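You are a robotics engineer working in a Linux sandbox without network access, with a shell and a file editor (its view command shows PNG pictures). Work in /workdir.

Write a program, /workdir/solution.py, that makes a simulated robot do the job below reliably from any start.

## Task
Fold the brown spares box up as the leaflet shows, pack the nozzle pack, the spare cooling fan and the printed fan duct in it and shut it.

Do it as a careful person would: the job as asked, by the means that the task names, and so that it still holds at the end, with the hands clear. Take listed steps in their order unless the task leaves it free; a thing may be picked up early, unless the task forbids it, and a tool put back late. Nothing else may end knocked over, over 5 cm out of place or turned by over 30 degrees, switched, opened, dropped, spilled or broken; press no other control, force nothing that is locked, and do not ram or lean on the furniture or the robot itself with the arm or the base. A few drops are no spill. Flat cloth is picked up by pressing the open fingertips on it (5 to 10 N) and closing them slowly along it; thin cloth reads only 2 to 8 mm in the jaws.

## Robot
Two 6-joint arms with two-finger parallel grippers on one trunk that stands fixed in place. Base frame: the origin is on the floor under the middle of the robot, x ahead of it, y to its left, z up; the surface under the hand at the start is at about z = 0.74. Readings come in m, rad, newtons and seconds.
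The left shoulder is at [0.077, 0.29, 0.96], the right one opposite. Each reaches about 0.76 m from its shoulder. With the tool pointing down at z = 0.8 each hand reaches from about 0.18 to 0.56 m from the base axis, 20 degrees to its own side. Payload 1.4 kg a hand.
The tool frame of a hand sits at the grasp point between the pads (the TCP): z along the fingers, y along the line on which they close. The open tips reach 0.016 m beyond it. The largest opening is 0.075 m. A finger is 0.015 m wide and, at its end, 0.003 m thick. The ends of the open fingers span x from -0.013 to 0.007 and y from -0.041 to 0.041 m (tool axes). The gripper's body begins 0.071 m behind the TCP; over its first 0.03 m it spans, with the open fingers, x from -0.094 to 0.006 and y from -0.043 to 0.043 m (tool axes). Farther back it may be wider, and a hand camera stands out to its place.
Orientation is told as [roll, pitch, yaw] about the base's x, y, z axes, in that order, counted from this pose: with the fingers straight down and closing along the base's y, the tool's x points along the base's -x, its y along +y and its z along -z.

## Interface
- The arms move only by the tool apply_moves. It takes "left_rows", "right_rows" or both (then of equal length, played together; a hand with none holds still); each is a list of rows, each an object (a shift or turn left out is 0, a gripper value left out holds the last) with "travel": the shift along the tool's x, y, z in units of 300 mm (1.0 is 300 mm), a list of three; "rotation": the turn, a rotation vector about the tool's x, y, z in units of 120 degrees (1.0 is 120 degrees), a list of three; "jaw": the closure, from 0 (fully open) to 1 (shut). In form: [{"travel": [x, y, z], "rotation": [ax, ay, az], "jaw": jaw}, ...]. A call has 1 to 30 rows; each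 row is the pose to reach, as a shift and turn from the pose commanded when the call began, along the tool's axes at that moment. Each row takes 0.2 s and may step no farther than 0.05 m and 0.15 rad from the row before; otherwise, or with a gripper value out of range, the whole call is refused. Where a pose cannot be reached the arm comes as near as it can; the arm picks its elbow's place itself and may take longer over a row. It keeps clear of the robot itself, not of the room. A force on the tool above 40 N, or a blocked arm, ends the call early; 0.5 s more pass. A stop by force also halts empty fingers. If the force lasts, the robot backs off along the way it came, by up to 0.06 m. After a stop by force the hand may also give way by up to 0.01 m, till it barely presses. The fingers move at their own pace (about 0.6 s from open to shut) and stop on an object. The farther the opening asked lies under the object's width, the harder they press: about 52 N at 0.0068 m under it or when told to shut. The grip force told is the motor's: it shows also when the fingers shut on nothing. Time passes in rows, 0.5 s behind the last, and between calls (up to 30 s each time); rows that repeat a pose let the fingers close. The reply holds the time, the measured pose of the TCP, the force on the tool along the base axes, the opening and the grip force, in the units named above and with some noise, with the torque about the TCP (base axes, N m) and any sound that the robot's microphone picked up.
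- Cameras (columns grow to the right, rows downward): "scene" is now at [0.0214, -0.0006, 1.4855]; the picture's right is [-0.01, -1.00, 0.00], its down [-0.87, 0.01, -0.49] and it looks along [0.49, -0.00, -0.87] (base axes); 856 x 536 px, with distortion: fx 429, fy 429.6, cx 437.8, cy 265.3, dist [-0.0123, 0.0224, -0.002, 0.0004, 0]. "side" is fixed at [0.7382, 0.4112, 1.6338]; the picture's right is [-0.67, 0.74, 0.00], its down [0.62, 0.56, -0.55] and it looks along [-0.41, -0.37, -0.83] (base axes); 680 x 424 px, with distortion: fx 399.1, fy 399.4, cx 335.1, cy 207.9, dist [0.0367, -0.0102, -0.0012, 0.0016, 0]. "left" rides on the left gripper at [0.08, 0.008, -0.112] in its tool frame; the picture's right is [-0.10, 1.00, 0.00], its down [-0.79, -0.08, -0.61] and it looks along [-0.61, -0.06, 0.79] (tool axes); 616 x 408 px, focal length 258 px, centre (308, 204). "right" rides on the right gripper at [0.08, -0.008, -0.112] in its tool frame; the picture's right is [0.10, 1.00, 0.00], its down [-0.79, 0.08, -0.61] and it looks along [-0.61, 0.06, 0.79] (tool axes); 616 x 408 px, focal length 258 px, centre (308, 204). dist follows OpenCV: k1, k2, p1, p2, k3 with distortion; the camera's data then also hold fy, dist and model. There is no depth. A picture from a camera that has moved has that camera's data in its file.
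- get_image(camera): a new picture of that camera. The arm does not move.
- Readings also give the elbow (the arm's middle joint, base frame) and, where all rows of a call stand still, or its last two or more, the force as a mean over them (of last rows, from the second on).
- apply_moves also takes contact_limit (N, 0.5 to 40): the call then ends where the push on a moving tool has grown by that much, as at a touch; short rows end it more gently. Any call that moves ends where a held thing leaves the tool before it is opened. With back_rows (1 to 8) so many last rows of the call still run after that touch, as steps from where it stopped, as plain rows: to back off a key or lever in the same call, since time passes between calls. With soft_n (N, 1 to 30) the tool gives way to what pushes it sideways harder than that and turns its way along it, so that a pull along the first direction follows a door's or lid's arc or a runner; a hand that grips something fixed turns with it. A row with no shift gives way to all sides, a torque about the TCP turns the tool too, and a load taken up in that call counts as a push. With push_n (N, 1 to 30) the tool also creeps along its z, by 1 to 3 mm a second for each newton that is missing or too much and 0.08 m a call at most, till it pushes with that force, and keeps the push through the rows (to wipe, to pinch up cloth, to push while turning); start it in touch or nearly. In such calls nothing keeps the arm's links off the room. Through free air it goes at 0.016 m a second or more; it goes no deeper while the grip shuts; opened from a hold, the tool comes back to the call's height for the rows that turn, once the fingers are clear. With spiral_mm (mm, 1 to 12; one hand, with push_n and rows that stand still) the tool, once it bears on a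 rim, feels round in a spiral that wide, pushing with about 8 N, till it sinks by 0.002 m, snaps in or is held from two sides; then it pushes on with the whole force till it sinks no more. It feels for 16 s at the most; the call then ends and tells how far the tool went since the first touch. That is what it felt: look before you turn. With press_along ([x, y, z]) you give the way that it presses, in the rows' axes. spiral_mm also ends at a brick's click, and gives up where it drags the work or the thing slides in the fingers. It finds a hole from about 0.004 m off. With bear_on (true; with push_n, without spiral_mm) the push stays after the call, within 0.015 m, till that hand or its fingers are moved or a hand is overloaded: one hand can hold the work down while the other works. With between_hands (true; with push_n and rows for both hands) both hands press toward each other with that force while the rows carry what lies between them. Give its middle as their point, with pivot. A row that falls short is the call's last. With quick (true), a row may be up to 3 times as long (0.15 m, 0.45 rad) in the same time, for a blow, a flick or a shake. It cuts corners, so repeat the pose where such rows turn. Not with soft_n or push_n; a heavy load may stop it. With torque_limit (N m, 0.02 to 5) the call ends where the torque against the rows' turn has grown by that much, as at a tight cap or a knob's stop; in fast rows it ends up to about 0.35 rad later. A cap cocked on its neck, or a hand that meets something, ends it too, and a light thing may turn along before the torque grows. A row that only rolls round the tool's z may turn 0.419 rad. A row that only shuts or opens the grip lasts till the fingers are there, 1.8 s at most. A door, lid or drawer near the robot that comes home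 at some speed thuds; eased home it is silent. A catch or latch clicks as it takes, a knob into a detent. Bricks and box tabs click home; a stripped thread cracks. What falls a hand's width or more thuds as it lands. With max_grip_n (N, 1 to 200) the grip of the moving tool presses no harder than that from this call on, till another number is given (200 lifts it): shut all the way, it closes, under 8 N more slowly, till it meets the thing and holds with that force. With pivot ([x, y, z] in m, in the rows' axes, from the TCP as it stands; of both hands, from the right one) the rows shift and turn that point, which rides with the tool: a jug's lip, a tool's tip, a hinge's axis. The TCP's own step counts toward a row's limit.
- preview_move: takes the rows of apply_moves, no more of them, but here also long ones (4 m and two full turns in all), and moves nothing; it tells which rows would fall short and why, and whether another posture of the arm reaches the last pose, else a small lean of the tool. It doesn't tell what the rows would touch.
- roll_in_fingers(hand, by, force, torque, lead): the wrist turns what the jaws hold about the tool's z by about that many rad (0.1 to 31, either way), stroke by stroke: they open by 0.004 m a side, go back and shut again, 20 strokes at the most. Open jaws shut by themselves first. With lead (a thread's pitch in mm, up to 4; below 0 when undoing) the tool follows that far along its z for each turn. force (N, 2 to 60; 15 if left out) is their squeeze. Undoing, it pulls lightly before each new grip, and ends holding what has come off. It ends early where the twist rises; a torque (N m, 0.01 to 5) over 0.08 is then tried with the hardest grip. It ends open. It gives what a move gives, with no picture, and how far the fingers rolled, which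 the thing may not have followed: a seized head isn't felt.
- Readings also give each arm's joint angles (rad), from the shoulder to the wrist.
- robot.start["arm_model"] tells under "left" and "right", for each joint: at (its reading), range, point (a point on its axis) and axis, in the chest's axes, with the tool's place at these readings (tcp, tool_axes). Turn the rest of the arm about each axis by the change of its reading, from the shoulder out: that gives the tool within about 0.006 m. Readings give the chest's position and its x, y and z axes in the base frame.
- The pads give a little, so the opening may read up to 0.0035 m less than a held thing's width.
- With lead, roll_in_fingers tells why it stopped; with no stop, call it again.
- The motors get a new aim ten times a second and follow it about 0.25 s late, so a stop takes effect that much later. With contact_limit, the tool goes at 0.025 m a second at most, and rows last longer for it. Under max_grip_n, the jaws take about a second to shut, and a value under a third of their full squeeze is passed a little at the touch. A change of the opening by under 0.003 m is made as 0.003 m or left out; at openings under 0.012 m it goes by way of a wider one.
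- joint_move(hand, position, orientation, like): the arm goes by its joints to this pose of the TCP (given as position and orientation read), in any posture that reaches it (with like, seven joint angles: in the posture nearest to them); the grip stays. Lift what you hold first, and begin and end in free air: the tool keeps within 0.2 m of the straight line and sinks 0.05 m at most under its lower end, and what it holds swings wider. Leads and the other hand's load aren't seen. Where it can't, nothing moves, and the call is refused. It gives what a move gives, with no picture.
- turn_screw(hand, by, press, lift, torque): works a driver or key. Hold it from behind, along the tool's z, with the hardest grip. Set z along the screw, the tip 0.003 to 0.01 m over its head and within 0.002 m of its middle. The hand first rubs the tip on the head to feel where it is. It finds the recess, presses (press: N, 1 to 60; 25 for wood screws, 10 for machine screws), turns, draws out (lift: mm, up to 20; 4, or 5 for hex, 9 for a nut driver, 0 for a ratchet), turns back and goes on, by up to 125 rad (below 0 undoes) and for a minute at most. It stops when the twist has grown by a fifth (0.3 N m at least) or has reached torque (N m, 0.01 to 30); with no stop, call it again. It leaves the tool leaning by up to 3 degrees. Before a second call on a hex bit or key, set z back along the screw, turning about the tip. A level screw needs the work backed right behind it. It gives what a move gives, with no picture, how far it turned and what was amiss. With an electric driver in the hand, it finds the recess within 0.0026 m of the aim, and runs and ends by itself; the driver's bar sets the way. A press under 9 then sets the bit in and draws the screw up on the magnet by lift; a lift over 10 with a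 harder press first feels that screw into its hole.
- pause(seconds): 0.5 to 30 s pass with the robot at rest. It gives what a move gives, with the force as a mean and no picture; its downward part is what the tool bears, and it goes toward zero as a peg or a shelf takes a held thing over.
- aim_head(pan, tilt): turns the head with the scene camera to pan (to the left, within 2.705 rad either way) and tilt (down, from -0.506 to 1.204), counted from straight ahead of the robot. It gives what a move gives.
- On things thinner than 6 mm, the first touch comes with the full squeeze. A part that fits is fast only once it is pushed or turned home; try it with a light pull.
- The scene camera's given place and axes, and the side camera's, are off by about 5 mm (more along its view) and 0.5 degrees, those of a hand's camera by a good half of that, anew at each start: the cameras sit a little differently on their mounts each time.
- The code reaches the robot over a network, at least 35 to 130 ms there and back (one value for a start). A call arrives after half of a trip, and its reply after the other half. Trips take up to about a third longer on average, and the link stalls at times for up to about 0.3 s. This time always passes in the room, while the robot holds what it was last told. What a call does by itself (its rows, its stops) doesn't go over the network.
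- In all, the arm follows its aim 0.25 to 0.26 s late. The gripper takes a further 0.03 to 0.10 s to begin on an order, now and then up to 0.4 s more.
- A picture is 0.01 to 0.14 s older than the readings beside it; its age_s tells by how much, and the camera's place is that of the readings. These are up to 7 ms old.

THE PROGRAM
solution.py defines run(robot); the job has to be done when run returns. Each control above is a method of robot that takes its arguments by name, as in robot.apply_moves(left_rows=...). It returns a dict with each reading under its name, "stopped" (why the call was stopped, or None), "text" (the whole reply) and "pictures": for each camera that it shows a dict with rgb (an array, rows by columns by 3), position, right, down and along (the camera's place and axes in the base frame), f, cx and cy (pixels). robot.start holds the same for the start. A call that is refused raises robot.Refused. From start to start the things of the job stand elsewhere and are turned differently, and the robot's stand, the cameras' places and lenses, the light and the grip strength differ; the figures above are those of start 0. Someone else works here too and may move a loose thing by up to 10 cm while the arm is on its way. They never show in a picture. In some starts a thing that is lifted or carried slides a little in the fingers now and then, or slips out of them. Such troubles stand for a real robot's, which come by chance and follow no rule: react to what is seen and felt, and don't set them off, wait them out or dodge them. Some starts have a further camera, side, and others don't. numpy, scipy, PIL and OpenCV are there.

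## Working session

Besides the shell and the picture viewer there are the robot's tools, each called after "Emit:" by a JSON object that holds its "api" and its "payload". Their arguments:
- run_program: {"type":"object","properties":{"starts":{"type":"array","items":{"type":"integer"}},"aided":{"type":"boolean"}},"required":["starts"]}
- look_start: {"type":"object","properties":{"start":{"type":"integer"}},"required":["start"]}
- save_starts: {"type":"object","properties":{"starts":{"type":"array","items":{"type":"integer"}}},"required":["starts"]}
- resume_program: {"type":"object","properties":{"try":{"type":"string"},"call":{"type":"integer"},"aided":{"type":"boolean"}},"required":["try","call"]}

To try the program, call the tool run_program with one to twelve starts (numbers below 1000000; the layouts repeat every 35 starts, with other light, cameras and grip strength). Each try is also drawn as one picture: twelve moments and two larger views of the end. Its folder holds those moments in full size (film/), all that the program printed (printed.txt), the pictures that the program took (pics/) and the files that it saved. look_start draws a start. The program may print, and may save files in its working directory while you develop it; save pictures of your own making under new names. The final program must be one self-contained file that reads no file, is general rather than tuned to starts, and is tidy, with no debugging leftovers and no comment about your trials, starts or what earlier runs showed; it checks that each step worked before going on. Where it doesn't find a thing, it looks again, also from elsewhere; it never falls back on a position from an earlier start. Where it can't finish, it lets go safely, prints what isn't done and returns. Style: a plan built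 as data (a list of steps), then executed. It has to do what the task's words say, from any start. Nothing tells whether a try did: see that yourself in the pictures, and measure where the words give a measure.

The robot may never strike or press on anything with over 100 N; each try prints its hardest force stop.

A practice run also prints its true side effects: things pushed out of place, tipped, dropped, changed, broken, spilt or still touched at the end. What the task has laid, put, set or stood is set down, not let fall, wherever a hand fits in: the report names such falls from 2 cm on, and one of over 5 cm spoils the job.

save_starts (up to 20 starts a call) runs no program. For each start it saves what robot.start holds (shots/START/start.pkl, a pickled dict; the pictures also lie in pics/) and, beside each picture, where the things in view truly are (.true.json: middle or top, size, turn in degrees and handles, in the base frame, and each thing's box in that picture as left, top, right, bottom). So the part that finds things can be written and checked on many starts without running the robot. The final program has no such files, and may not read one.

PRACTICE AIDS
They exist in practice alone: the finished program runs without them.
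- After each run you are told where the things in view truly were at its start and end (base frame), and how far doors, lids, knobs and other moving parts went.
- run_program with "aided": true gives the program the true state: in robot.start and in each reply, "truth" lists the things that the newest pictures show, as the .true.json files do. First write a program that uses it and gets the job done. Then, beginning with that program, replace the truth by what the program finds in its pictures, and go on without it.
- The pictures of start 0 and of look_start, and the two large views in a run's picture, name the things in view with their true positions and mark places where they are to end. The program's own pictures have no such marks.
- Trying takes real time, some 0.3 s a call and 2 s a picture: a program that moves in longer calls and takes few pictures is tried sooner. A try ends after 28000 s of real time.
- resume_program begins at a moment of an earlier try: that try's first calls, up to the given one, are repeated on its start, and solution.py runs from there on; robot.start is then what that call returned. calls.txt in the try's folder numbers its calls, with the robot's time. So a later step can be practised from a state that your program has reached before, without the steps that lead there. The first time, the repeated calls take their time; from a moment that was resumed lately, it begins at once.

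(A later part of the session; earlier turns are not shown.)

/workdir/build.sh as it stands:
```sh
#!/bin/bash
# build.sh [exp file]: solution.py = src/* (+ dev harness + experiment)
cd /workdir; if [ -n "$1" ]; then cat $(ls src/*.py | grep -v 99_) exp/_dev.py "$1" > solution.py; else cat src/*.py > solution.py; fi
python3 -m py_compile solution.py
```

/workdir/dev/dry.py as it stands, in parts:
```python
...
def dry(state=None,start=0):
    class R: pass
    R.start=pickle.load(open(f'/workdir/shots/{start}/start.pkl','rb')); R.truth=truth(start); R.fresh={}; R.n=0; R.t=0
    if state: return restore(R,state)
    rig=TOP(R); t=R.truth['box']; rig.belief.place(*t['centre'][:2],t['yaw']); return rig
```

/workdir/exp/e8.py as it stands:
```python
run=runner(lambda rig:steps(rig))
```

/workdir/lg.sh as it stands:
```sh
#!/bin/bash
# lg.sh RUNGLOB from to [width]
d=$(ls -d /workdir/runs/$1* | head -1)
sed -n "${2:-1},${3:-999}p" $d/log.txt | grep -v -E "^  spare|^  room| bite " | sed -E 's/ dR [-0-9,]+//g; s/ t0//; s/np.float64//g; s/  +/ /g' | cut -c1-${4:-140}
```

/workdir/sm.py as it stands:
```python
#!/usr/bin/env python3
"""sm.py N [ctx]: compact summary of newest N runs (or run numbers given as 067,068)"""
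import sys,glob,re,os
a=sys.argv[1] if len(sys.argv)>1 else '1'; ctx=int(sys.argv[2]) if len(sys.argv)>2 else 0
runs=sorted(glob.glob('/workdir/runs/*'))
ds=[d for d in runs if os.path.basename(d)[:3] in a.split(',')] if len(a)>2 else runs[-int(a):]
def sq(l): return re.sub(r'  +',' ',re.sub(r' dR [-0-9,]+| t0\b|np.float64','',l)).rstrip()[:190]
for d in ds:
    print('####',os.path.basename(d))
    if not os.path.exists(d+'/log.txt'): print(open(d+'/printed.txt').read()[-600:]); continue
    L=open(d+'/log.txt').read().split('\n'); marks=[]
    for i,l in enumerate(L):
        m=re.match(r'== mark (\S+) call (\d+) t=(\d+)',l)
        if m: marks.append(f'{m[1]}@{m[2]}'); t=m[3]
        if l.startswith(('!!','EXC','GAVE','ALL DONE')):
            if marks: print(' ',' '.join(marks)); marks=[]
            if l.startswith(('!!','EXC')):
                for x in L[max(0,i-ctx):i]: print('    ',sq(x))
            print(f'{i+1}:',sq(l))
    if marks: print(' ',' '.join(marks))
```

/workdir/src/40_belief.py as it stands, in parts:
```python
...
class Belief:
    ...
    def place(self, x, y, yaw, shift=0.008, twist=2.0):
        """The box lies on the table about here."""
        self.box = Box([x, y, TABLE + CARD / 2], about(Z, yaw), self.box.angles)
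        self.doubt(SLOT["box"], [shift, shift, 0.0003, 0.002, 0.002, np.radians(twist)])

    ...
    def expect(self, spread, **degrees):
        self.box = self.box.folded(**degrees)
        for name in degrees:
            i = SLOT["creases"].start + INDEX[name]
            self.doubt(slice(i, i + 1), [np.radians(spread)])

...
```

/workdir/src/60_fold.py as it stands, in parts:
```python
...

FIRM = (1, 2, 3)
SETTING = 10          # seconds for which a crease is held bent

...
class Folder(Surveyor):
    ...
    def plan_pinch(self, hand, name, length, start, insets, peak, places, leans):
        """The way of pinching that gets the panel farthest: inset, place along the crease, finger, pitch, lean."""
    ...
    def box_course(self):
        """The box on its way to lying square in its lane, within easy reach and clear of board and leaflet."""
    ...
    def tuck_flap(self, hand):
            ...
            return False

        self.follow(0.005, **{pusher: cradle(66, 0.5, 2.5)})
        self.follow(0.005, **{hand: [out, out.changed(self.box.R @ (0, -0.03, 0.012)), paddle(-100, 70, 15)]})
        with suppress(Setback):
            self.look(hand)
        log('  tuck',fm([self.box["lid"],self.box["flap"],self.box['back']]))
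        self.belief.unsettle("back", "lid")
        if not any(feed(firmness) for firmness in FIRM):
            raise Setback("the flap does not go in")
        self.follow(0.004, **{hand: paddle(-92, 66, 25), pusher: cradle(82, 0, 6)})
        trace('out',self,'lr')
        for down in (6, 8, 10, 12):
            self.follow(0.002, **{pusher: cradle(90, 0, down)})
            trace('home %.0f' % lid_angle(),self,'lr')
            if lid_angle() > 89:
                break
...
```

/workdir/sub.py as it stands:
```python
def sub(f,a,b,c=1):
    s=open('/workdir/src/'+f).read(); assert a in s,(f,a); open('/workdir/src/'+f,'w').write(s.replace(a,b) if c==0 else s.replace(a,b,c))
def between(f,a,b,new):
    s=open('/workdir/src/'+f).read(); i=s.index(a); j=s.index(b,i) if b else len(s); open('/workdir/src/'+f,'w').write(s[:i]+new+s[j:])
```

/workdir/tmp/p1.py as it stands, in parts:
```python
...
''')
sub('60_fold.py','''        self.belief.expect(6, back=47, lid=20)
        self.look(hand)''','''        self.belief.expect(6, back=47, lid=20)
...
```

```bash
cd /workdir && ./lg.sh 078_start60 15 68 175 | sed -E 's/ F [^|]*\|//g; s/ box [^ ]* y[^ ]*//'
```

```text
492 low -0.9,1.8,1.2 l:-0,30,70 e -0,-1,1 r:0,-60,56 e 0,0,-1 lid=68
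494 push 5 69 l:0,31,65 e 0,2,0 r:-8,-68,58 e -8,-8,1 flap=88 back=88 lid=73
496 push 7 70 l:-1,30,64 e -1,1,-0 r:-7,-68,60 e -7,-8,3 
498 push 9 70 l:-0,31,64 e -0,2,-0 r:-10,-68,60 e -10,-8,3 flap=86
500 push 12 69 l:-0,30,65 e -0,1,0 r:-8,-69,60 e -8,-9,3 
502 back l:-1,34,73 e -1,-0,-3 r:-2,-98,68 e -2,2,-2 back=85 flap=63 lid=67
!! SETBACK the flap does not go in tuck_flap < shut_lid
502 at l:-1,34,73 e -1,-0,-3 r:-2,-98,68 e -2,2,-2 
 box 0.78 415,128,740 8
 look 510 l 369/491 -5,-5,0 [1/1] bearL=102/90
 look 511 l 385/486 0,0,0 [1/1] bearL=102/90
 sweep (-1, 0) 0.42027583534430346
 pin ((0, -65.7, 50.4), 0, -45, 0) 0.38
 look 515 r 377/552 1,-0,-2 [27/37] bearL=102/90
516 pinned r:2,-65,51 e 2,0,0 back=51 lid=43
518 swept l:0,69,91 e 0,2,2 r:-0,-63,50 e -0,2,-1 lid=48 back=68
522 swept 0.5,-1.5,-2.9 l:-0,42,79 e -0,-4,3 r:-0,-63,50 e -0,2,-1 back=81 lid=60
526 swept -0.1,-1.2,-0.4 l:2,29,82 e 2,-1,0 r:-0,-63,50 e -0,2,-1 back=85
529 swept -0.2,-1.1,-1.4 l:0,29,70 e 0,-1,-0 r:-0,-63,50 e -0,2,-1 back=90 lid=64
 paddle {'pitch': 0}
 look 532 r 174/305 1,-0,1 [0/1] bearL=102/90
 tuck 66,63,89
538 flap -0.6,0.9,0.8 l:-1,29,67 e -1,-1,-2 r:-0,-72,68 e -0,0,-0 flap=77 back=88 lid=71
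543 flap -0.1,1.6,0.1 l:-1,31,65 e -1,0,-3 r:1,-60,67 e 1,1,3 flap=88 back=86 lid=76 bearR=89 bearL=89
545 low 0.0,2.0,-0.8 l:-1,31,65 e -1,1,-4 r:0,-60,57 e 0,0,0 flap=93
547 push 5 72 l:-1,31,63 e -1,2,-1 r:-2,-60,53 e -2,0,-4 lid=79
549 push 7 87 l:-1,31,52 e -1,2,-12 r:-1,-57,53 e -1,3,-4 back=87 flap=88 lid=92
550 out l:-1,32,49 e -1,5,-8 r:-2,-91,64 e -2,1,-2 lid=95 flap=84
551 home 93 l:-2,29,48 e -2,3,-3 r:-2,-91,64 e -2,1,-2 back=89 flap=86
553 off l:-0,82,88 e 1,2,-0 r:-2,-91,64 e -2,1,-2 
 look 556 r 329/508 1,-1,-2 [0/0] bearL=102/90
 outside 97 90,89
== mark 28 call 558 t=1565
ALL DONE
```

```bash
cd /workdir && python3 - <<'EOF'
from sub import *
sub('60_fold.py','FIRM = (1, 2, 3)\n','')
sub('60_fold.py','for firmness in FIRM','for firmness in (1, 2, 3)')
EOF
./build.sh exp/e8.py
```

```text
(no output)
```

Emit:
{"api": "run_program", "payload": {"starts": [36,38,39,40,42,43], "aided": true}}

```text
start 36: the program ran to its end; ended at 1440 s after 471 calls; force stops 0; side effects: none; picture: runs/079_start36/film.png
truly, at the start (base frame, m): brown spares box middle [0.401, 0.177, 0.741], turned 36.0 degrees; nozzle pack middle [0.455, -0.187, 0.758], turned 83.0 degrees; brown spares box inside top [0.4, 0.178, 0.743], turned 36.0 degrees; spare cooling fan middle [0.624, -0.209, 0.759], turned 83.0 degrees; printed fan duct middle [0.539, -0.198, 0.759], turned 83.0 degrees; brown spares box left side middle [0.311, 0.112, 0.741], turned to 0.0 degrees (shut 90.0, open 0.0); brown spares box left front ear middle [0.367, 0.035, 0.741], turned to -0.0 degrees (shut 90.0, open 0.0); brown spares box left back ear middle [0.256, 0.187, 0.741], turned to 0.0 degrees (shut 90.0, open 0.0); brown spares box front wall middle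 [0.456, 0.101, 0.741], turned to -0.0 degrees (shut 90.0, open 0.0); brown spares box back wall middle [0.346, 0.253, 0.741], turned to -0.0 degrees (shut 90.0, open 0.0); brown spares box wall top middle [0.472, 0.079, 0.741], turned to -0.0 degrees (shut 90.0, open 0.0); brown spares box inner wall middle [0.488, 0.056, 0.741], turned to -0.0 degrees (shut 90.0, open 0.0); brown spares box left lid wing middle [0.211, 0.268, 0.741], turned to 0.0 degrees (shut 90.0, open 0.0); brown spares box lid middle [0.294, 0.324, 0.741], turned to -0.0 degrees (shut 90.0, open 0.0); brown spares box right side middle [0.491, 0.242, 0.741], turned to -0.0 degrees (shut 90.0, open 0.0); brown spares box right front ear middle [0.546, 0.165, 0.741], turned to -0.0 degrees (shut 90.0, open 0.0)
truly, at the end (base frame, m): brown spares box middle [0.403, 0.14, 0.741], turned 2.0 degrees; nozzle pack middle [0.402, 0.115, 0.752], turned -180.0 degrees; brown spares box inside top [0.402, 0.142, 0.743], turned 2.0 degrees; spare cooling fan middle [0.434, 0.169, 0.753], turned -179.0 degrees; printed fan duct middle [0.371, 0.179, 0.753], turned 180.0 degrees; brown spares box left back ear middle [0.342, 0.204, 0.766], turned to 90.0 degrees (shut 90.0, open 0.0); brown spares box back wall middle [0.401, 0.21, 0.766], turned to 87.6 degrees (shut 90.0, open 0.0); brown spares box right back ear middle [0.46, 0.207, 0.766], turned to 89.7 degrees (shut 90.0, open 0.0); brown spares box lid middle [0.402, 0.147, 0.788], turned to 94.7 degrees (shut 90.0, open 0.0); brown spares box left lid wing middle [0.322, 0.142, 0.769], turned to 96.4 degrees (shut 90.0, open 0.0); brown spares box left side middle [0.316, 0.137, 0.766], turned to 89.8 degrees (shut 90.0, open 0.0); brown spares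 box right lid wing middle [0.481, 0.147, 0.77], turned to 100.0 degrees (shut 90.0, open 0.0)
truly, parts that move: brown spares box left side turns from 90 (shut) to 0 (open) degrees: 0 at the start, 0 to 144 on the way, 89.8 at the end; brown spares box left front ear turns from 90 (shut) to 0 (open) degrees: -0 at the start, -17.5 to 154.3 on the way, 89.6 at the end; brown spares box left back ear turns from 90 (shut) to 0 (open) degrees: 0 at the start, -17.8 to 154.6 on the way, 90 at the end; brown spares box front wall turns from 90 (shut) to 0 (open) degrees: -0 at the start, -4 to 90.7 on the way, 89.4 at the end; brown spares box back wall turns from 90 (shut) to 0 (open) degrees: -0 at the start, -1.4 to 90.6 on the way, 87.6 at the end; brown spares box wall top turns from 90 (shut) to 0 (open) degrees: -0 at the start, -0.6 to 93.8 on the way, 91.6 at the end; brown spares box inner wall turns from 90 (shut) to 0 (open) degrees: -0 at the start, -0 to 154.7 on the way, 87.6 at the end; brown spares box left lid wing turns from 90 (shut) to 0 (open) degrees: 0 at the start, 0 to 162.1 on the way, 96.4 at the end

start 38: the program ran to its end; ended at 1474 s after 486 calls; force stops 2, the hardest at 45 N; side effects: none; picture: runs/079_start38/film.png
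truly, at the start (base frame, m): brown spares box middle [0.449, 0.172, 0.741], turned 13.0 degrees; nozzle pack middle [0.397, -0.201, 0.758], turned 97.0 degrees; brown spares box inside top [0.448, 0.173, 0.743], turned 13.0 degrees; spare cooling fan middle [0.566, -0.18, 0.759], turned 97.0 degrees; printed fan duct middle [0.482, -0.191, 0.759], turned 97.0 degrees; brown spares box left side middle [0.34, 0.147, 0.741], turned to -0.0 degrees (shut 90.0, open 0.0); brown spares box left front ear middle [0.361, 0.055, 0.741], turned to -0.0 degrees (shut 90.0, open 0.0); brown spares box left back ear middle [0.32, 0.238, 0.741], turned to 0.0 degrees (shut 90.0, open 0.0); spares order board middle [0.487, -0.19, 0.744], turned 97.0 degrees; brown spares box front wall middle [0.469, 0.08, 0.741], turned to -0.0 degrees (shut 90.0, open 0.0); brown spares box wall top middle [0.475, 0.053, 0.741], turned to -0.0 degrees (shut 90.0, open 0.0); brown spares box inner wall middle [0.481, 0.026, 0.741], turned to -0.0 degrees (shut 90.0, open 0.0); brown spares box back wall middle [0.428, 0.263, 0.741], turned to -0.0 degrees (shut 90.0, open 0.0); brown spares box left lid wing middle [0.31, 0.33, 0.741], turned to 0.0 degrees (shut 90.0, open 0.0); brown spares box right side middle [0.557, 0.196, 0.741], turned to -0.0 degrees (shut 90.0, open 0.0); brown spares box right front ear middle [0.578, 0.103, 0.741], turned to -0.0 degrees (shut 90.0, open 0.0)
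truly, at the end (base frame, m): brown spares box middle [0.399, 0.135, 0.741], turned 2.0 degrees; nozzle pack middle [0.399, 0.114, 0.752], turned 179.0 degrees; brown spares box inside top [0.399, 0.136, 0.743], turned 2.0 degrees; spare cooling fan middle [0.429, 0.175, 0.753], turned 91.0 degrees; printed fan duct middle [0.368, 0.161, 0.753], turned -177.0 degrees; brown spares box left back ear middle [0.337, 0.198, 0.766], turned to 89.7 degrees (shut 90.0, open 0.0); brown spares box back wall middle [0.396, 0.205, 0.766], turned to 87.7 degrees (shut 90.0, open 0.0); brown spares box right back ear middle [0.455, 0.203, 0.766], turned to 89.5 degrees (shut 90.0, open 0.0); brown spares box lid middle [0.398, 0.142, 0.787], turned to 95.3 degrees (shut 90.0, open 0.0); brown spares box left lid wing middle [0.32, 0.137, 0.769], turned to 99.6 degrees (shut 90.0, open 0.0); brown spares box left side middle [0.312, 0.131, 0.766], turned to 89.8 degrees (shut 90.0, open 0.0); spares order board middle [0.487, -0.189, 0.744], turned 97.0 degrees; brown spares box right lid wing middle [0.477, 0.143, 0.769], turned to 102.0 degrees (shut 90.0, open 0.0); brown spares box right side middle [0.485, 0.138, 0.766], turned to 90.5 degrees (shut 90.0, open 0.0)
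truly, parts that move: brown spares box left side turns from 90 (shut) to 0 (open) degrees: -0 at the start, -0 to 146.8 on the way, 89.8 at the end; brown spares box left front ear turns from 90 (shut) to 0 (open) degrees: -0 at the start, -24.4 to 154.5 on the way, 89.6 at the end; brown spares box left back ear turns from 90 (shut) to 0 (open) degrees: 0 at the start, -24.8 to 154.9 on the way, 89.7 at the end; brown spares box front wall turns from 90 (shut) to 0 (open) degrees: -0 at the start, -0.2 to 90.8 on the way, 89.4 at the end; brown spares box wall top turns from 90 (shut) to 0 (open) degrees: -0 at the start, -0.2 to 93.9 on the way, 91.6 at the end; brown spares box inner wall turns from 90 (shut) to 0 (open) degrees: -0 at the start, -0 to 154.9 on the way, 87.6 at the end; brown spares box back wall turns from 90 (shut) to 0 (open) degrees: -0 at the start, -1.6 to 90.6 on the way, 87.7 at the end; brown spares box left lid wing turns from 90 (shut) to 0 (open) degrees: 0 at the start, 0 to 167.5 on the way, 99.6 at the end

start 39: the program ran to its end; ended at 1440 s after 466 calls; force stops 0; side effects: none; picture: runs/079_start39/film.png
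truly, at the start (base frame, m): brown spares box middle [0.504, 0.226, 0.741], turned 3.0 degrees; nozzle pack middle [0.531, -0.103, 0.758], turned -39.0 degrees; brown spares box inside top [0.504, 0.228, 0.743], turned 3.0 degrees; spare cooling fan middle [0.424, -0.236, 0.759], turned -39.0 degrees; printed fan duct middle [0.478, -0.169, 0.759], turned -39.0 degrees; brown spares box left front ear middle [0.399, 0.125, 0.741], turned to -0.0 degrees (shut 90.0, open 0.0); spares order board middle [0.474, -0.173, 0.744], turned -39.0 degrees; brown spares box left side middle [0.393, 0.22, 0.741], turned to -0.0 degrees (shut 90.0, open 0.0); brown spares box front wall middle [0.51, 0.133, 0.741], turned to -0.0 degrees (shut 90.0, open 0.0); brown spares box wall top middle [0.511, 0.105, 0.741], turned to -0.0 degrees (shut 90.0, open 0.0); brown spares box left back ear middle [0.388, 0.313, 0.741], turned to 0.0 degrees (shut 90.0, open 0.0); brown spares box inner wall middle [0.513, 0.078, 0.741], turned to -0.0 degrees (shut 90.0, open 0.0); brown spares box back wall middle [0.499, 0.32, 0.741], turned to -0.0 degrees (shut 90.0, open 0.0); brown spares box left lid wing middle [0.393, 0.406, 0.741], turned to 0.0 degrees (shut 90.0, open 0.0); brown spares box right front ear middle [0.62, 0.138, 0.741], turned to -0.0 degrees (shut 90.0, open 0.0); brown spares box right side middle [0.615, 0.233, 0.741], turned to -0.0 degrees (shut 90.0, open 0.0)
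truly, at the end (base frame, m): brown spares box middle [0.406, 0.14, 0.741], turned 1.0 degrees; nozzle pack middle [0.406, 0.14, 0.752], turned 1.0 degrees; brown spares box inside top [0.406, 0.142, 0.743], turned 1.0 degrees; spare cooling fan middle [0.437, 0.18, 0.753], turned 92.0 degrees; printed fan duct middle [0.375, 0.179, 0.753], turned 92.0 degrees; brown spares box left back ear middle [0.346, 0.205, 0.766], turned to 89.8 degrees (shut 90.0, open 0.0); brown spares box back wall middle [0.405, 0.21, 0.766], turned to 87.7 degrees (shut 90.0, open 0.0); brown spares box right back ear middle [0.464, 0.207, 0.766], turned to 89.7 degrees (shut 90.0, open 0.0); brown spares box lid middle [0.406, 0.147, 0.788], turned to 94.8 degrees (shut 90.0, open 0.0); brown spares box left lid wing middle [0.327, 0.144, 0.769], turned to 98.9 degrees (shut 90.0, open 0.0); brown spares box left side middle [0.32, 0.139, 0.766], turned to 89.8 degrees (shut 90.0, open 0.0); spares order board middle [0.474, -0.173, 0.744], turned -39.0 degrees; brown spares box right lid wing middle [0.485, 0.146, 0.77], turned to 100.1 degrees (shut 90.0, open 0.0); brown spares box right side middle [0.493, 0.142, 0.766], turned to 89.8 degrees (shut 90.0, open 0.0)
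truly, parts that move: brown spares box left front ear turns from 90 (shut) to 0 (open) degrees: -0 at the start, -20.5 to 154.4 on the way, 89.6 at the end; brown spares box left side turns from 90 (shut) to 0 (open) degrees: -0 at the start, -0 to 145.3 on the way, 89.8 at the end; brown spares box front wall turns from 90 (shut) to 0 (open) degrees: -0 at the start, -0.2 to 90.7 on the way, 89.4 at the end; brown spares box wall top turns from 90 (shut) to 0 (open) degrees: -0 at the start, -0.2 to 93.9 on the way, 91.2 at the end; brown spares box left back ear turns from 90 (shut) to 0 (open) degrees: 0 at the start, -20.8 to 154.6 on the way, 89.8 at the end; brown spares box inner wall turns from 90 (shut) to 0 (open) degrees: -0 at the start, -0 to 154.8 on the way, 88 at the end; brown spares box back wall turns from 90 (shut) to 0 (open) degrees: -0 at the start, -1.6 to 90.6 on the way, 87.7 at the end; brown spares box left lid wing turns from 90 (shut) to 0 (open) degrees: 0 at the start, 0 to 170.1 on the way, 98.9 at the end

start 40: the program ran to its end; ended at 1424 s after 469 calls; force stops 0; side effects: none; picture: runs/079_start40/film.png
truly, at the start (base frame, m): brown spares box middle [0.444, 0.228, 0.741], turned 25.0 degrees; nozzle pack middle [0.614, -0.171, 0.758], turned -78.0 degrees; brown spares box inside top [0.443, 0.23, 0.743], turned 25.0 degrees; spare cooling fan middle [0.447, -0.205, 0.759], turned -78.0 degrees; printed fan duct middle [0.53, -0.188, 0.759], turned -78.0 degrees; brown spares box left side middle [0.343, 0.181, 0.741], turned to 0.0 degrees (shut 90.0, open 0.0); brown spares box left front ear middle [0.383, 0.095, 0.741], turned to -0.0 degrees (shut 90.0, open 0.0); brown spares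 box left back ear middle [0.304, 0.266, 0.741], turned to 0.0 degrees (shut 90.0, open 0.0); brown spares box front wall middle [0.483, 0.143, 0.741], turned to -0.0 degrees (shut 90.0, open 0.0); brown spares box back wall middle [0.404, 0.313, 0.741], turned to -0.0 degrees (shut 90.0, open 0.0); brown spares box wall top middle [0.495, 0.118, 0.741], turned to -0.0 degrees (shut 90.0, open 0.0); brown spares box inner wall middle [0.506, 0.093, 0.741], turned to -0.0 degrees (shut 90.0, open 0.0); brown spares box left lid wing middle [0.275, 0.354, 0.741], turned to 0.0 degrees (shut 90.0, open 0.0); brown spares box right side middle [0.545, 0.275, 0.741], turned to -0.0 degrees (shut 90.0, open 0.0); brown spares box lid middle [0.367, 0.394, 0.741], turned to -0.0 degrees (shut 90.0, open 0.0); brown spares box right front ear middle [0.584, 0.188, 0.741], turned to -0.0 degrees (shut 90.0, open 0.0)
truly, at the end (base frame, m): brown spares box middle [0.41, 0.134, 0.741], turned 0.0 degrees; nozzle pack middle [0.409, 0.104, 0.752], turned 2.0 degrees; brown spares box inside top [0.41, 0.136, 0.743], turned 0.0 degrees; spare cooling fan middle [0.441, 0.162, 0.753], turned 0.0 degrees; printed fan duct middle [0.377, 0.171, 0.753], turned 89.0 degrees; brown spares box left back ear middle [0.351, 0.2, 0.766], turned to 89.5 degrees (shut 90.0, open 0.0); brown spares box back wall middle [0.41, 0.204, 0.766], turned to 87.6 degrees (shut 90.0, open 0.0); brown spares box right back ear middle [0.469, 0.2, 0.766], turned to 89.5 degrees (shut 90.0, open 0.0); brown spares box left lid wing middle [0.331, 0.139, 0.769], turned to 97.3 degrees (shut 90.0, open 0.0); brown spares box lid middle [0.41, 0.141, 0.787], turned to 95.3 degrees (shut 90.0, open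 0.0); brown spares box left side middle [0.324, 0.134, 0.766], turned to 89.8 degrees (shut 90.0, open 0.0); brown spares box right lid wing middle [0.49, 0.139, 0.769], turned to 97.6 degrees (shut 90.0, open 0.0)
truly, parts that move: brown spares box left side turns from 90 (shut) to 0 (open) degrees: 0 at the start, 0 to 141.5 on the way, 89.8 at the end; brown spares box left front ear turns from 90 (shut) to 0 (open) degrees: -0 at the start, -15.5 to 154.7 on the way, 89.6 at the end; brown spares box left back ear turns from 90 (shut) to 0 (open) degrees: 0 at the start, -15.5 to 154.1 on the way, 89.5 at the end; brown spares box front wall turns from 90 (shut) to 0 (open) degrees: -0 at the start, -0.2 to 90.6 on the way, 89.4 at the end; brown spares box back wall turns from 90 (shut) to 0 (open) degrees: -0 at the start, -0.7 to 90.6 on the way, 87.6 at the end; brown spares box wall top turns from 90 (shut) to 0 (open) degrees: -0 at the start, -0.2 to 93 on the way, 91.1 at the end; brown spares box inner wall turns from 90 (shut) to 0 (open) degrees: -0 at the start, -0 to 154.6 on the way, 88.1 at the end; brown spares box left lid wing turns from 90 (shut) to 0 (open) degrees: 0 at the start, 0 to 164.1 on the way, 97.3 at the end

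start 42: the program ran to its end; ended at 1609 s after 537 calls; force stops 1, the hardest at 40 N; side effects: none; picture: runs/079_start42/film.png
truly, at the start (base frame, m): brown spares box middle [0.405, 0.113, 0.741], turned -5.0 degrees; nozzle pack middle [0.621, -0.165, 0.758], turned -86.0 degrees; brown spares box inside top [0.406, 0.114, 0.743], turned -5.0 degrees; spare cooling fan middle [0.451, -0.176, 0.759], turned -86.0 degrees; printed fan duct middle [0.536, -0.171, 0.759], turned -86.0 degrees; brown spares box left side middle [0.295, 0.121, 0.741], turned to -0.0 degrees (shut 90.0, open 0.0); brown spares box left front ear middle [0.287, 0.027, 0.741], turned to -0.0 degrees (shut 90.0, open 0.0); brown spares box inner wall middle [0.394, -0.036, 0.741], turned to 0.0 degrees (shut 90.0, open 0.0); spares order board middle [0.531, -0.171, 0.744], turned -86.0 degrees; brown spares box left back ear middle [0.302, 0.214, 0.741], turned to 0.0 degrees (shut 90.0, open 0.0); brown spares box wall top middle [0.396, -0.009, 0.741], turned to -0.0 degrees (shut 90.0, open 0.0); brown spares box front wall middle [0.398, 0.019, 0.741], turned to -0.0 degrees (shut 90.0, open 0.0); brown spares box back wall middle [0.413, 0.206, 0.741], turned to -0.0 degrees (shut 90.0, open 0.0); brown spares box left lid wing middle [0.32, 0.305, 0.741], turned to 0.0 degrees (shut 90.0, open 0.0); brown spares box right front ear middle [0.509, 0.009, 0.741], turned to -0.0 degrees (shut 90.0, open 0.0); brown spares box right side middle [0.516, 0.104, 0.741], turned to -0.0 degrees (shut 90.0, open 0.0)
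truly, at the end (base frame, m): brown spares box middle [0.406, 0.141, 0.741], turned 4.0 degrees; nozzle pack middle [0.422, 0.114, 0.752], turned 2.0 degrees; brown spares box inside top [0.406, 0.142, 0.743], turned 4.0 degrees; spare cooling fan middle [0.436, 0.162, 0.753], turned -86.0 degrees; printed fan duct middle [0.373, 0.177, 0.753], turned -85.0 degrees; brown spares box left back ear middle [0.342, 0.202, 0.766], turned to 89.6 degrees (shut 90.0, open 0.0); brown spares box back wall middle [0.401, 0.211, 0.766], turned to 87.6 degrees (shut 90.0, open 0.0); brown spares box right back ear middle [0.46, 0.211, 0.766], turned to 89.5 degrees (shut 90.0, open 0.0); brown spares box lid middle [0.405, 0.148, 0.789], turned to 93.7 degrees (shut 90.0, open 0.0); brown spares box left lid wing middle [0.326, 0.14, 0.771], turned to 98.1 degrees (shut 90.0, open 0.0); brown spares box left side middle [0.32, 0.135, 0.766], turned to 89.8 degrees (shut 90.0, open 0.0); brown spares box right lid wing middle [0.484, 0.151, 0.771], turned to 100.7 degrees (shut 90.0, open 0.0)
truly, parts that move: brown spares box left side turns from 90 (shut) to 0 (open) degrees: -0 at the start, -0 to 148.7 on the way, 89.8 at the end; brown spares box left front ear turns from 90 (shut) to 0 (open) degrees: -0 at the start, -29.5 to 154.1 on the way, 89.6 at the end; brown spares box inner wall turns from 90 (shut) to 0 (open) degrees: 0 at the start, 0 to 155 on the way, 87.6 at the end; brown spares box left back ear turns from 90 (shut) to 0 (open) degrees: 0 at the start, -30 to 154.3 on the way, 89.6 at the end; brown spares box wall top turns from 90 (shut) to 0 (open) degrees: -0 at the start, -0.1 to 93.9 on the way, 91.6 at the end; brown spares box front wall turns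 from 90 (shut) to 0 (open) degrees: -0 at the start, -0.2 to 90.7 on the way, 89.4 at the end; brown spares box back wall turns from 90 (shut) to 0 (open) degrees: -0 at the start, -1.4 to 90.6 on the way, 87.6 at the end; brown spares box left lid wing turns from 90 (shut) to 0 (open) degrees: 0 at the start, 0 to 164.9 on the way, 98.1 at the end
fold an ear in: the box is not as it was thought to be

start 43: the program ran to its end; ended at 1062 s after 382 calls; force stops 0; side effects: none; picture: runs/079_start43/film.png
truly, at the start (base frame, m): brown spares box middle [0.391, 0.208, 0.741], turned 19.0 degrees; nozzle pack middle [0.55, -0.091, 0.758], turned -50.0 degrees; brown spares box inside top [0.39, 0.21, 0.743], turned 19.0 degrees; spare cooling fan middle [0.42, -0.2, 0.759], turned -50.0 degrees; printed fan duct middle [0.485, -0.146, 0.759], turned -50.0 degrees; brown spares box left side middle [0.286, 0.173, 0.741], turned to -0.0 degrees (shut 90.0, open 0.0); brown spares box left front ear middle [0.316, 0.083, 0.741], turned to -0.0 degrees (shut 90.0, open 0.0); brown spares box left back ear middle [0.256, 0.262, 0.741], turned to 0.0 degrees (shut 90.0, open 0.0); brown spares box front wall middle [0.421, 0.12, 0.741], turned to -0.0 degrees (shut 90.0, open 0.0); brown spares box wall top middle [0.43, 0.093, 0.741], turned to -0.0 degrees (shut 90.0, open 0.0); spares order board middle [0.481, -0.149, 0.744], turned -50.0 degrees; brown spares box back wall middle [0.361, 0.297, 0.741], turned to -0.0 degrees (shut 90.0, open 0.0); brown spares box inner wall middle [0.438, 0.067, 0.741], turned to 0.0 degrees (shut 90.0, open 0.0); brown spares box left lid wing middle [0.237, 0.352, 0.741], turned to 0.0 degrees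 (shut 90.0, open 0.0); brown spares box right side middle [0.496, 0.244, 0.741], turned to -0.0 degrees (shut 90.0, open 0.0); brown spares box right front ear middle [0.526, 0.154, 0.741], turned to -0.0 degrees (shut 90.0, open 0.0)
truly, at the end (base frame, m): brown spares box middle [0.418, 0.14, 0.742], turned -6.0 degrees; nozzle pack middle [0.55, -0.091, 0.758], turned -50.0 degrees; brown spares box inside top [0.419, 0.142, 0.743], turned -6.0 degrees; spare cooling fan middle [0.42, -0.2, 0.759], turned -50.0 degrees; printed fan duct middle [0.514, -0.136, 0.759], turned -50.0 degrees; brown spares box left lid wing middle [0.359, 0.332, 0.76], turned to 100.7 degrees (shut 90.0, open 0.0); brown spares box lid flap middle [0.445, 0.394, 0.759], turned to 62.8 degrees (shut 90.0, open 0.0); brown spares box lid middle [0.437, 0.321, 0.741], turned to 0.0 degrees (shut 90.0, open 0.0); brown spares box left back ear middle [0.366, 0.211, 0.766], turned to 91.0 degrees (shut 90.0, open 0.0); brown spares box back wall middle [0.428, 0.233, 0.742], turned to -0.0 degrees (shut 90.0, open 0.0); brown spares box right lid wing middle [0.538, 0.314, 0.742], turned to 1.3 degrees (shut 90.0, open 0.0); brown spares box left side middle [0.332, 0.149, 0.766], turned to 89.5 degrees (shut 90.0, open 0.0); brown spares box right back ear middle [0.484, 0.199, 0.766], turned to 91.1 degrees (shut 90.0, open 0.0); box leaflet middle [0.66, 0.28, 0.873], turned -91.0 degrees; spares order board middle [0.481, -0.149, 0.744], turned -50.0 degrees
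truly, parts that move: brown spares box left side turns from 90 (shut) to 0 (open) degrees: -0 at the start, -0 to 143.6 on the way, 89.5 at the end; brown spares box left front ear turns from 90 (shut) to 0 (open) degrees: -0 at the start, -16.5 to 154.3 on the way, 89.6 at the end; brown spares box left back ear turns from 90 (shut) to 0 (open) degrees: 0 at the start, -16.7 to 153.9 on the way, 91 at the end; brown spares box front wall turns from 90 (shut) to 0 (open) degrees: -0 at the start, -0.2 to 91.4 on the way, 89.4 at the end; brown spares box wall top turns from 90 (shut) to 0 (open) degrees: -0 at the start, -0 to 92.3 on the way, 86.2 at the end; brown spares box back wall turns from 90 (shut) to 0 (open) degrees: -0 at the start, -1.9 to 0.8 on the way, -0 at the end; brown spares box inner wall turns from 90 (shut) to 0 (open) degrees: 0 at the start, 0 to 154.8 on the way, 92.9 at the end; brown spares box left lid wing turns from 90 (shut) to 0 (open) degrees: 0 at the start, 0 to 168.2 on the way, 100.7 at the end
fold a wing in: the left arm does not reach the wingR
fold a wing in: the left arm does not reach the wingR
fold a wing in: the left arm does not reach the wingR
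fold a wing in: the left arm does not reach the wingR
fold a wing in: the left arm does not reach the wingR
```

```bash
cd /workdir && ./sm.py 079 | grep -v -E "^  [0-9]+@"
```

```text
#### 079_start36
365: ALL DONE
#### 079_start38
378: ALL DONE
#### 079_start39
358: ALL DONE
#### 079_start40
370: ALL DONE
#### 079_start42
134: !! SETBACK the box is not as it was thought to be look < pin < bend_ear < fold_ear
421: ALL DONE
#### 079_start43
256: !! SETBACK the left arm does not reach the wingR plan_pinch < pinch < raise_panel
265: !! SETBACK the left arm does not reach the wingR plan_pinch < pinch < raise_panel
274: !! SETBACK the left arm does not reach the wingR plan_pinch < pinch < raise_panel
283: !! SETBACK the left arm does not reach the wingR plan_pinch < pinch < raise_panel
292: !! SETBACK the left arm does not reach the wingR plan_pinch < pinch < raise_panel
294: GAVE UP
```

```bash
cd /workdir && ./lg.sh 079_start43 196 266 150 | sed -E 's/ F [^|]*\|//g' | grep -v -E "wall|^==" ; echo; ./lg.sh 079_start42 126 143 150
```

```text
243 tuck r:-20,-40,30 e -5,3,-7 box 1,1,-1 y0 fearL=90 inner=132 top=9 sideL=88 fearR=90
245 close r:-22,-64,18 e -7,2,-0 box 1,1,-1 y0 inner=124 top=53
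247 squeeze r:-22,-65,18 e -7,1,-0 box 1,1,0 y0 inner=122 top=57 back=-2
249 loose r:-17,-64,16 e -2,3,2 box 6,1,0 y0 top=49 back=0
 press (55, 70, 22) 0.6
 look 251 l 244/279 -5,-1,-1 [24/24] 
254 press 22 l:54,-65,53 e -1,-1,2 r:-17,-64,17 e -0,2,3 box 6,2,0 y-0 inner=105 top=70
257 press 26 l:53,-63,52 e -2,0,1 r:-16,-65,17 e 0,1,3 box 6,2,0 y-0 inner=108
260 press 26 l:53,-63,52 e -2,0,1 r:-16,-65,17 e 0,1,3 box 6,2,0 y-0 
 >> 261 stopped in row 3 (right hand): the held thing left the tool; the commanded pose is now the measured one
264 press 28 l:50,-59,46 e -5,4,-5 r:-15,-66,16 e 1,0,3 box 6,2,0 y-0 top=72
 >> 265 heard: click, click
267 press 28 l:51,-59,45 e -4,5,-6 r:-15,-66,16 e 1,0,3 box 6,2,0 y-0 inner=99 top=81
270 press 30 l:51,-58,44 e -4,6,-7 r:-15,-66,16 e 1,0,3 box 6,2,-1 y-0 inner=88 top=92 sideR=90 sideL=90
272 press 33 l:48,-26,1 e -7,37,-50 r:-15,-61,17 e 1,5,3 box 9,6,-1 y-3 inner=93 top=86
275 off l:54,49,112 e 0,3,-7 r:-15,-62,74 e -0,-1,-2 box 9,4,-1 y-3 
 look 280 l 388/431 -11,-5,-0 [13/15] 
-- 19 crease the flap @280
 pinch flap start 0 inset 3 b0.0 0 -1 0 45 [50. 44. 41.]
 look 282 l 141/153 -0,-4,1 [52/52] 
285 bent l:-1,248,5 e -1,5,4 box 2,2,0 y-0 flap=47
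287 off l:-0,249,56 e -0,5,0 box 2,2,0 y-0 flap=22
 look 288 l 102/109 0,-3,0 [52/52] 
 pinch flap start 22 inset 26 b0.0 0 -1 0 60 [104. 47. 39.]
 look 290 l 145/155 0,1,0 [51/51] 
293 bent l:-1,225,5 e -1,5,3 box 1,-0,0 y-0 flap=110
295 off l:1,222,56 e 1,2,0 box 1,-0,0 y-0 flap=63
 look 296 l 160/172 -0,1,0 [83/90] 
-- 20 fold a wing in @296
 pinch wingL start 0 inset 3 b0.0 0 1 0 45 [50. 44. 42.]
 look 298 l 189/233 0,0,0 [36/37] 
301 bent l:-86,181,6 e -7,-1,5 box -1,1,0 y-0 wingL=48
303 off l:-78,182,57 e 1,0,1 box -1,0,0 y-1 wingL=19
 look 304 l 187/203 0,-1,-0 [35/35] 
 pinch wingL start 20 inset 25 b0.0 0 -1 0 35 [106. 35. 34.]
 look 306 l 97/121 -0,2,-0 [36/37] 
309 bent l:-71,182,5 e -14,0,4 box 2,-0,0 y-2 wingL=69
311 off l:-56,184,57 e 0,2,-0 box 5,-2,0 y-3 wingL=36
 look 312 l 118/172 -12,-0,-0 [58/65] 
 pinch wingL start 36 inset 30 b0.0 0 1 0 60 [106. 32. 38.]
 look 314 l 215/262 -1,-1,-0 [64/65] 
317 bent l:-57,183,4 e -5,1,2 box 0,1,0 y-1 wingL=106
319 off l:-51,183,56 e 0,1,-1 box 0,1,0 y-1 wingL=62
 look 320 l 233/256 0,-0,0 [62/65] 
 pinch wingL start 63 inset 45 b0.0 0 1 0 60 [163. 30. 18.]
 look 322 l 218/251 1,-2,-1 [55/65] 
325 bent l:-40,184,3 e -3,2,2 box -0,0,0 y-1 wingL=168
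327 off l:-38,184,57 e -1,2,-0 box -0,0,0 y-1 wingL=101
 look 328 l 219/262 1,1,0 [37/58] 
-- 21 fold a wing in @328
!! SETBACK the left arm does not reach the wingR plan_pinch < pinch < raise_panel
328 at l:-37,186,57 e -0,2,1 r:-57,-628,241 e 1,-2,1 box 0,2,0 y-1 
 box 0.95 421,138,740 -5
 look 336 l 455/516 4,-1,-1 [53/57] 
 look 337 l 452/516 -0,0,0 [53/57] 
!! SETBACK the left arm does not reach the wingR plan_pinch < pinch < raise_panel
342 at l:-152,327,239 e -2,-1,-0 r:-56,-626,239 e -0,1,0 box 1,1,1 y-0 

149 slid l:-75,10,31 e -1,2,-1 F -2,-1,2 g2/56 | box 13,3,1 y0 
 look 151 l 221/282 3,3,0 [35/35] 
151 off l:-85,9,73 e 1,1,0 F 1,1,-1 g30/0 | box 2,4,1 y0 
== mark 10 call 151 t=440
-- 11 fold an ear in @151
 bend fearL -117,-106,-12,1 [-13. 155.]
 pin (((55.0), -92, 1.4), 45, -45, 0) 0.45
 look 155 r 160/410 -1,-4,-0 [14/56] 
!! SETBACK the box is not as it was thought to be look < pin < bend_ear < fold_ear
155 at l:-95,-95,65 e -0,-3,1 F 0,0,1 g24/0 | r:55,-89,43 e 0,3,2 F -0,-1,1 g0/39 | box 2,4,1 y0 
 box 0.93 414,207,740 0
 look 163 l 375/440 2,-3,-0 [62/62] 
 look 164 l 376/440 -0,0,-0 [62/62] 
 bend fearL -117,-106,-12,1 [-12. 155.]
```

```bash
cd /workdir && for d in runs/07[0-9]*; do grep -A4 "heard: click" $d/log.txt | grep -E " press | off " | sed -E 's/ e [^|]*\|//g; s/ r:[-0-9,]+//; s/ box [^ ]* y[^ ]* t[0-9]+//; s/^[0-9]+ //; s/ (side|fear|bear|inner|front|back)[LR]?=[-0-9]+//g' | tr '\n' ';' | cut -c1-200; echo; done | grep .; cat dev/dry.py | head -40; python3 dev/mont.py runs/079_start42/ov/155_right.png runs/079_start42/ov/17[0-9]_right.png -c 2 -s 1
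```

```text
press 28 l:51,-63,50 top=80;press 30 l:51,-63,49 top=90;press 33 l:51,-63,49 top=94;off l:55,45,119 ;
press 28 l:50,-59,44 top=84;press 30 l:50,-58,43 top=92;press 33 l:50,-58,42 top=94;off l:57,48,112 ;
press 26 l:52,-63,47 top=81;press 30 l:51,-63,42 top=86;press 33 l:50,-63,41 top=92;off l:55,45,119 ;
press 28 l:55,-61,48 top=80;press 30 l:55,-59,43 top=93;press 33 l:54,-58,42 ;off l:59,47,108 ;
press 26 l:50,-59,50 top=80;press 30 l:49,-59,47 top=90;press 33 l:48,-59,47 top=94;off l:55,47,113 ;
press 32 l:52,-64,48 top=90;press 30 l:52,-64,48 ;press 33 l:51,-65,46 top=94;off l:54,44,118 ;
press 26 l:53,-61,50 top=82;press 30 l:53,-59,45 top=91;press 33 l:53,-59,46 top=94;off l:54,48,111 ;
press 26 l:54,-65,53 top=82;press 30 l:52,-64,49 top=90;press 33 l:52,-65,49 top=94;off l:54,44,118 ;
press 26 l:49,-60,50 top=82;press 30 l:49,-58,47 top=92;press 33 l:49,-59,47 top=94;off l:56,48,115 ;
press 26 l:53,-64,52 top=82;press 30 l:51,-63,50 top=93;press 33 l:49,-64,46 ;off l:54,45,118 ;
press 28 l:50,-58,48 top=80;press 30 l:50,-58,47 top=93;press 33 l:51,-57,47 ;off l:55,47,112 ;
press 26 l:52,-63,49 top=82;press 30 l:51,-61,44 top=86;press 33 l:51,-63,44 top=90;off l:54,47,118 ;
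press 26 l:49,-61,49 top=80;press 30 l:49,-60,47 top=93;press 33 l:48,-60,48 ;off l:54,47,113 ;
press 26 l:52,-64,54 top=82;press 30 l:50,-63,50 top=90;press 33 l:47,-64,47 top=94;off l:54,44,118;
press 26 l:54,-62,55 top=82;press 30 l:53,-62,52 top=90;press 33 l:53,-61,51 top=94;off l:55,45,121 ;
press 26 l:52,-63,52 top=83;press 30 l:50,-64,48 top=91;press 33 l:51,-62,48 top=94;off l:55,44,119 ;
press 26 l:51,-60,47 top=82;press 30 l:49,-60,43 top=91;press 33 l:49,-59,43 top=94;off l:55,47,114 ;
press 28 l:53,-65,54 top=84;press 30 l:52,-64,52 top=91;press 33 l:50,-63,48 top=94;off l:54,45,119 ;
press 26 l:53,-63,54 top=81;press 30 l:51,-64,52 top=90;press 33 l:50,-62,49 top=94;off l:55,45,118 ;
press 28 l:49,-56,45 top=81;press 30 l:49,-55,44 top=94;press 33 l:49,-56,45 ;off l:55,48,112 ;
press 26 l:58,-59,50 top=90;press 30 l:54,-58,44 top=94;press 33 l:54,-58,44 ;off l:60,48,113 ;
press 28 l:55,-62,49 top=84;press 30 l:54,-61,45 top=92;press 33 l:53,-61,44 top=94;off l:58,47,110 ;
press 26 l:54,-63,52 top=81;press 30 l:52,-62,48 top=90;press 33 l:53,-62,48 top=93;off l:52,45,117 ;
press 26 l:53,-63,49 top=82;press 30 l:52,-63,44 top=90;press 33 l:52,-64,44 top=94;off l:55,45,120 ;
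press 28 l:51,-59,45 top=81;press 30 l:51,-58,44 top=92;press 33 l:48,-26,1 top=86;off l:54,49,112 ;
"""dry run: kinematics only. usage: from dry import *; rig=dry('028:R') or dry(start=5)"""
import sys,pickle,json,glob,shutil,os,time
shutil.copy('/workdir/solution.py','/workdir/tmp/sol.py'); sys.path.insert(0,'/workdir/tmp')
import sol
from sol import *
def _play(self,paths,**k):
    for h,p in paths.items():
        a=self.arms[h]; a.rows(self.paced(h,p)); a.q=a.wanted.copy(); a.aim=a.q.copy(); a.gap=max(p[-1][1],0.03 if getattr(self,'carrying',None) else 0.002); a.told=a.chain(a.q)[:2]
Rig.play=_play; Rig.look=lambda s,n,g=(lambda:None,),suspects=():g[0](); Rig.wait=lambda s,t:None
sol.cheat=lambda *a:None; sol.log=lambda *a:print(*a); sol.trace=lambda *a:None; sol.snap=lambda *a:None; sol.mark=lambda *a:None; sol.show=lambda *a:None
def truth(s):
    T={}
    for f in glob.glob(f'/workdir/shots/{s}/pics/*.true.json'):
        d=json.load(open(f))
        for t in (d if isinstance(d,list) else d.get('things',d)):
            n=TRUTH.get(t['name'].replace('brown spares box','').strip())
            if n: T[n]=t
    return T
def dry(state=None,start=0):
    class R: pass
    R.start=pickle.load(open(f'/workdir/shots/{start}/start.pkl','rb')); R.truth=truth(start); R.fresh={}; R.n=0; R.t=0
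    if state: return restore(R,state)
    rig=TOP(R); t=R.truth['box']; rig.belief.place(*t['centre'][:2],t['yaw']); return rig
```

View /workdir/tmp/a.png

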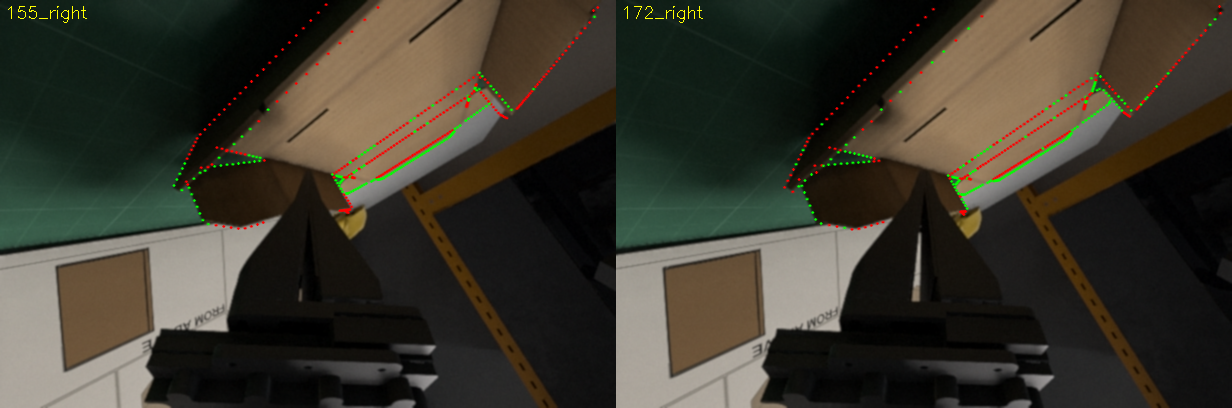

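```bash
cd /workdir && cat > tmp/w1.py <<'EOF'
import sys; sys.path.insert(0,'dev')
from dry import *
sol.log=lambda *a:None
rig=dry('079_start43:20'); b=rig.box; print(b.p,b.yaw,rig.table_edge,rig.room.blocks['leaflet'][0],rig.box_course()[-1].p)
for x in (0.39,0.40,0.41,0.42):
    o=''
    for yaw in (-6,-3,0,4):
        rig.belief.place(x,0.14,yaw); r=''
        for start,inset,peak in ((0,[3],105),(20,[25,17,9],105),(62,[45,37,29],163)):
            rig.belief.expect(1,wingR=start)
            try: w=rig.plan_pinch('left','wingR',40.5,start,inset,peak,(0,10,-10),[l for l in (60,50,45,40,35,30,25,20) if l<=(45 if start<9 else 60)]); r+=f' {w[1]},{w[2]},{w[3]},{w[4]}'
            except Setback: r+=' X'
        o+=f' |{yaw}:{r}'
    print(x,o,flush=True)
EOF
python3 tmp/w1.py; grep -h "pinch wingR start 0" runs/07*/log.txt | sort | uniq -c; grep -h "  room" runs/07*/log.txt | awk '{print $3,$NF}' | sort | awk 'NR%4==1' | head -8
```

```text
[0.41744123 0.13799451 0.74161681] -5.482701810783957 0.19100000000000006 [0.64495402 0.28641822 0.86860477] [0.406     0.14      0.7416997]
0.39  |-6: 0,-1,0,45 0,-1,0,45 0,1,0,60 |-3: 0,-1,0,45 0,-1,0,45 0,1,0,60 |0: 0,-1,0,45 0,-1,0,45 0,1,0,60 |4: 0,-1,0,45 0,-1,0,50 0,1,0,60
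0.4  |-6: 0,-1,0,45 0,-1,0,45 0,1,0,60 |-3: 0,-1,0,45 0,-1,0,45 0,1,0,60 |0: 0,-1,0,45 0,-1,0,45 0,1,0,60 |4: 0,-1,0,45 0,-1,0,50 0,1,0,60
0.41  |-6: -10,-1,0,45 -10,-1,0,45 0,1,0,60 |-3: 0,-1,0,45 0,-1,0,45 0,1,0,60 |0: 0,-1,0,45 0,-1,0,45 0,1,0,60 |4: 0,-1,0,45 0,-1,0,50 0,1,0,60
0.42  |-6: X X 0,1,0,60 |-3: X -10,-1,0,45 0,1,0,60 |0: 0,-1,0,45 0,-1,0,45 0,1,0,60 |4: 0,-1,0,45 0,-1,0,50 0,1,0,60
     13   pinch wingR start 0 inset 3 0 -1 0 45 [50. 44. 42.]
      1   pinch wingR start 0 inset 3 0 1 0 45 [50. 44. 42.]
      8   pinch wingR start 0 inset 3 b0.0 0 -1 0 45 [50. 44. 42.]
      4   pinch wingR start 0 inset 3 b0.0 0 1 0 45 [50. 44. 42.]
0.569,0.287,-1.320 0.195
0.571,0.286,0.000 0.191
0.606,0.187,3.960 0.239
0.618,0.313,6.600 0.239
0.625,0.301,9.240 0.243
0.629,0.182,0.000 0.251
0.640,0.331,-2.640 0.247
0.642,0.326,-2.640 0.247
```

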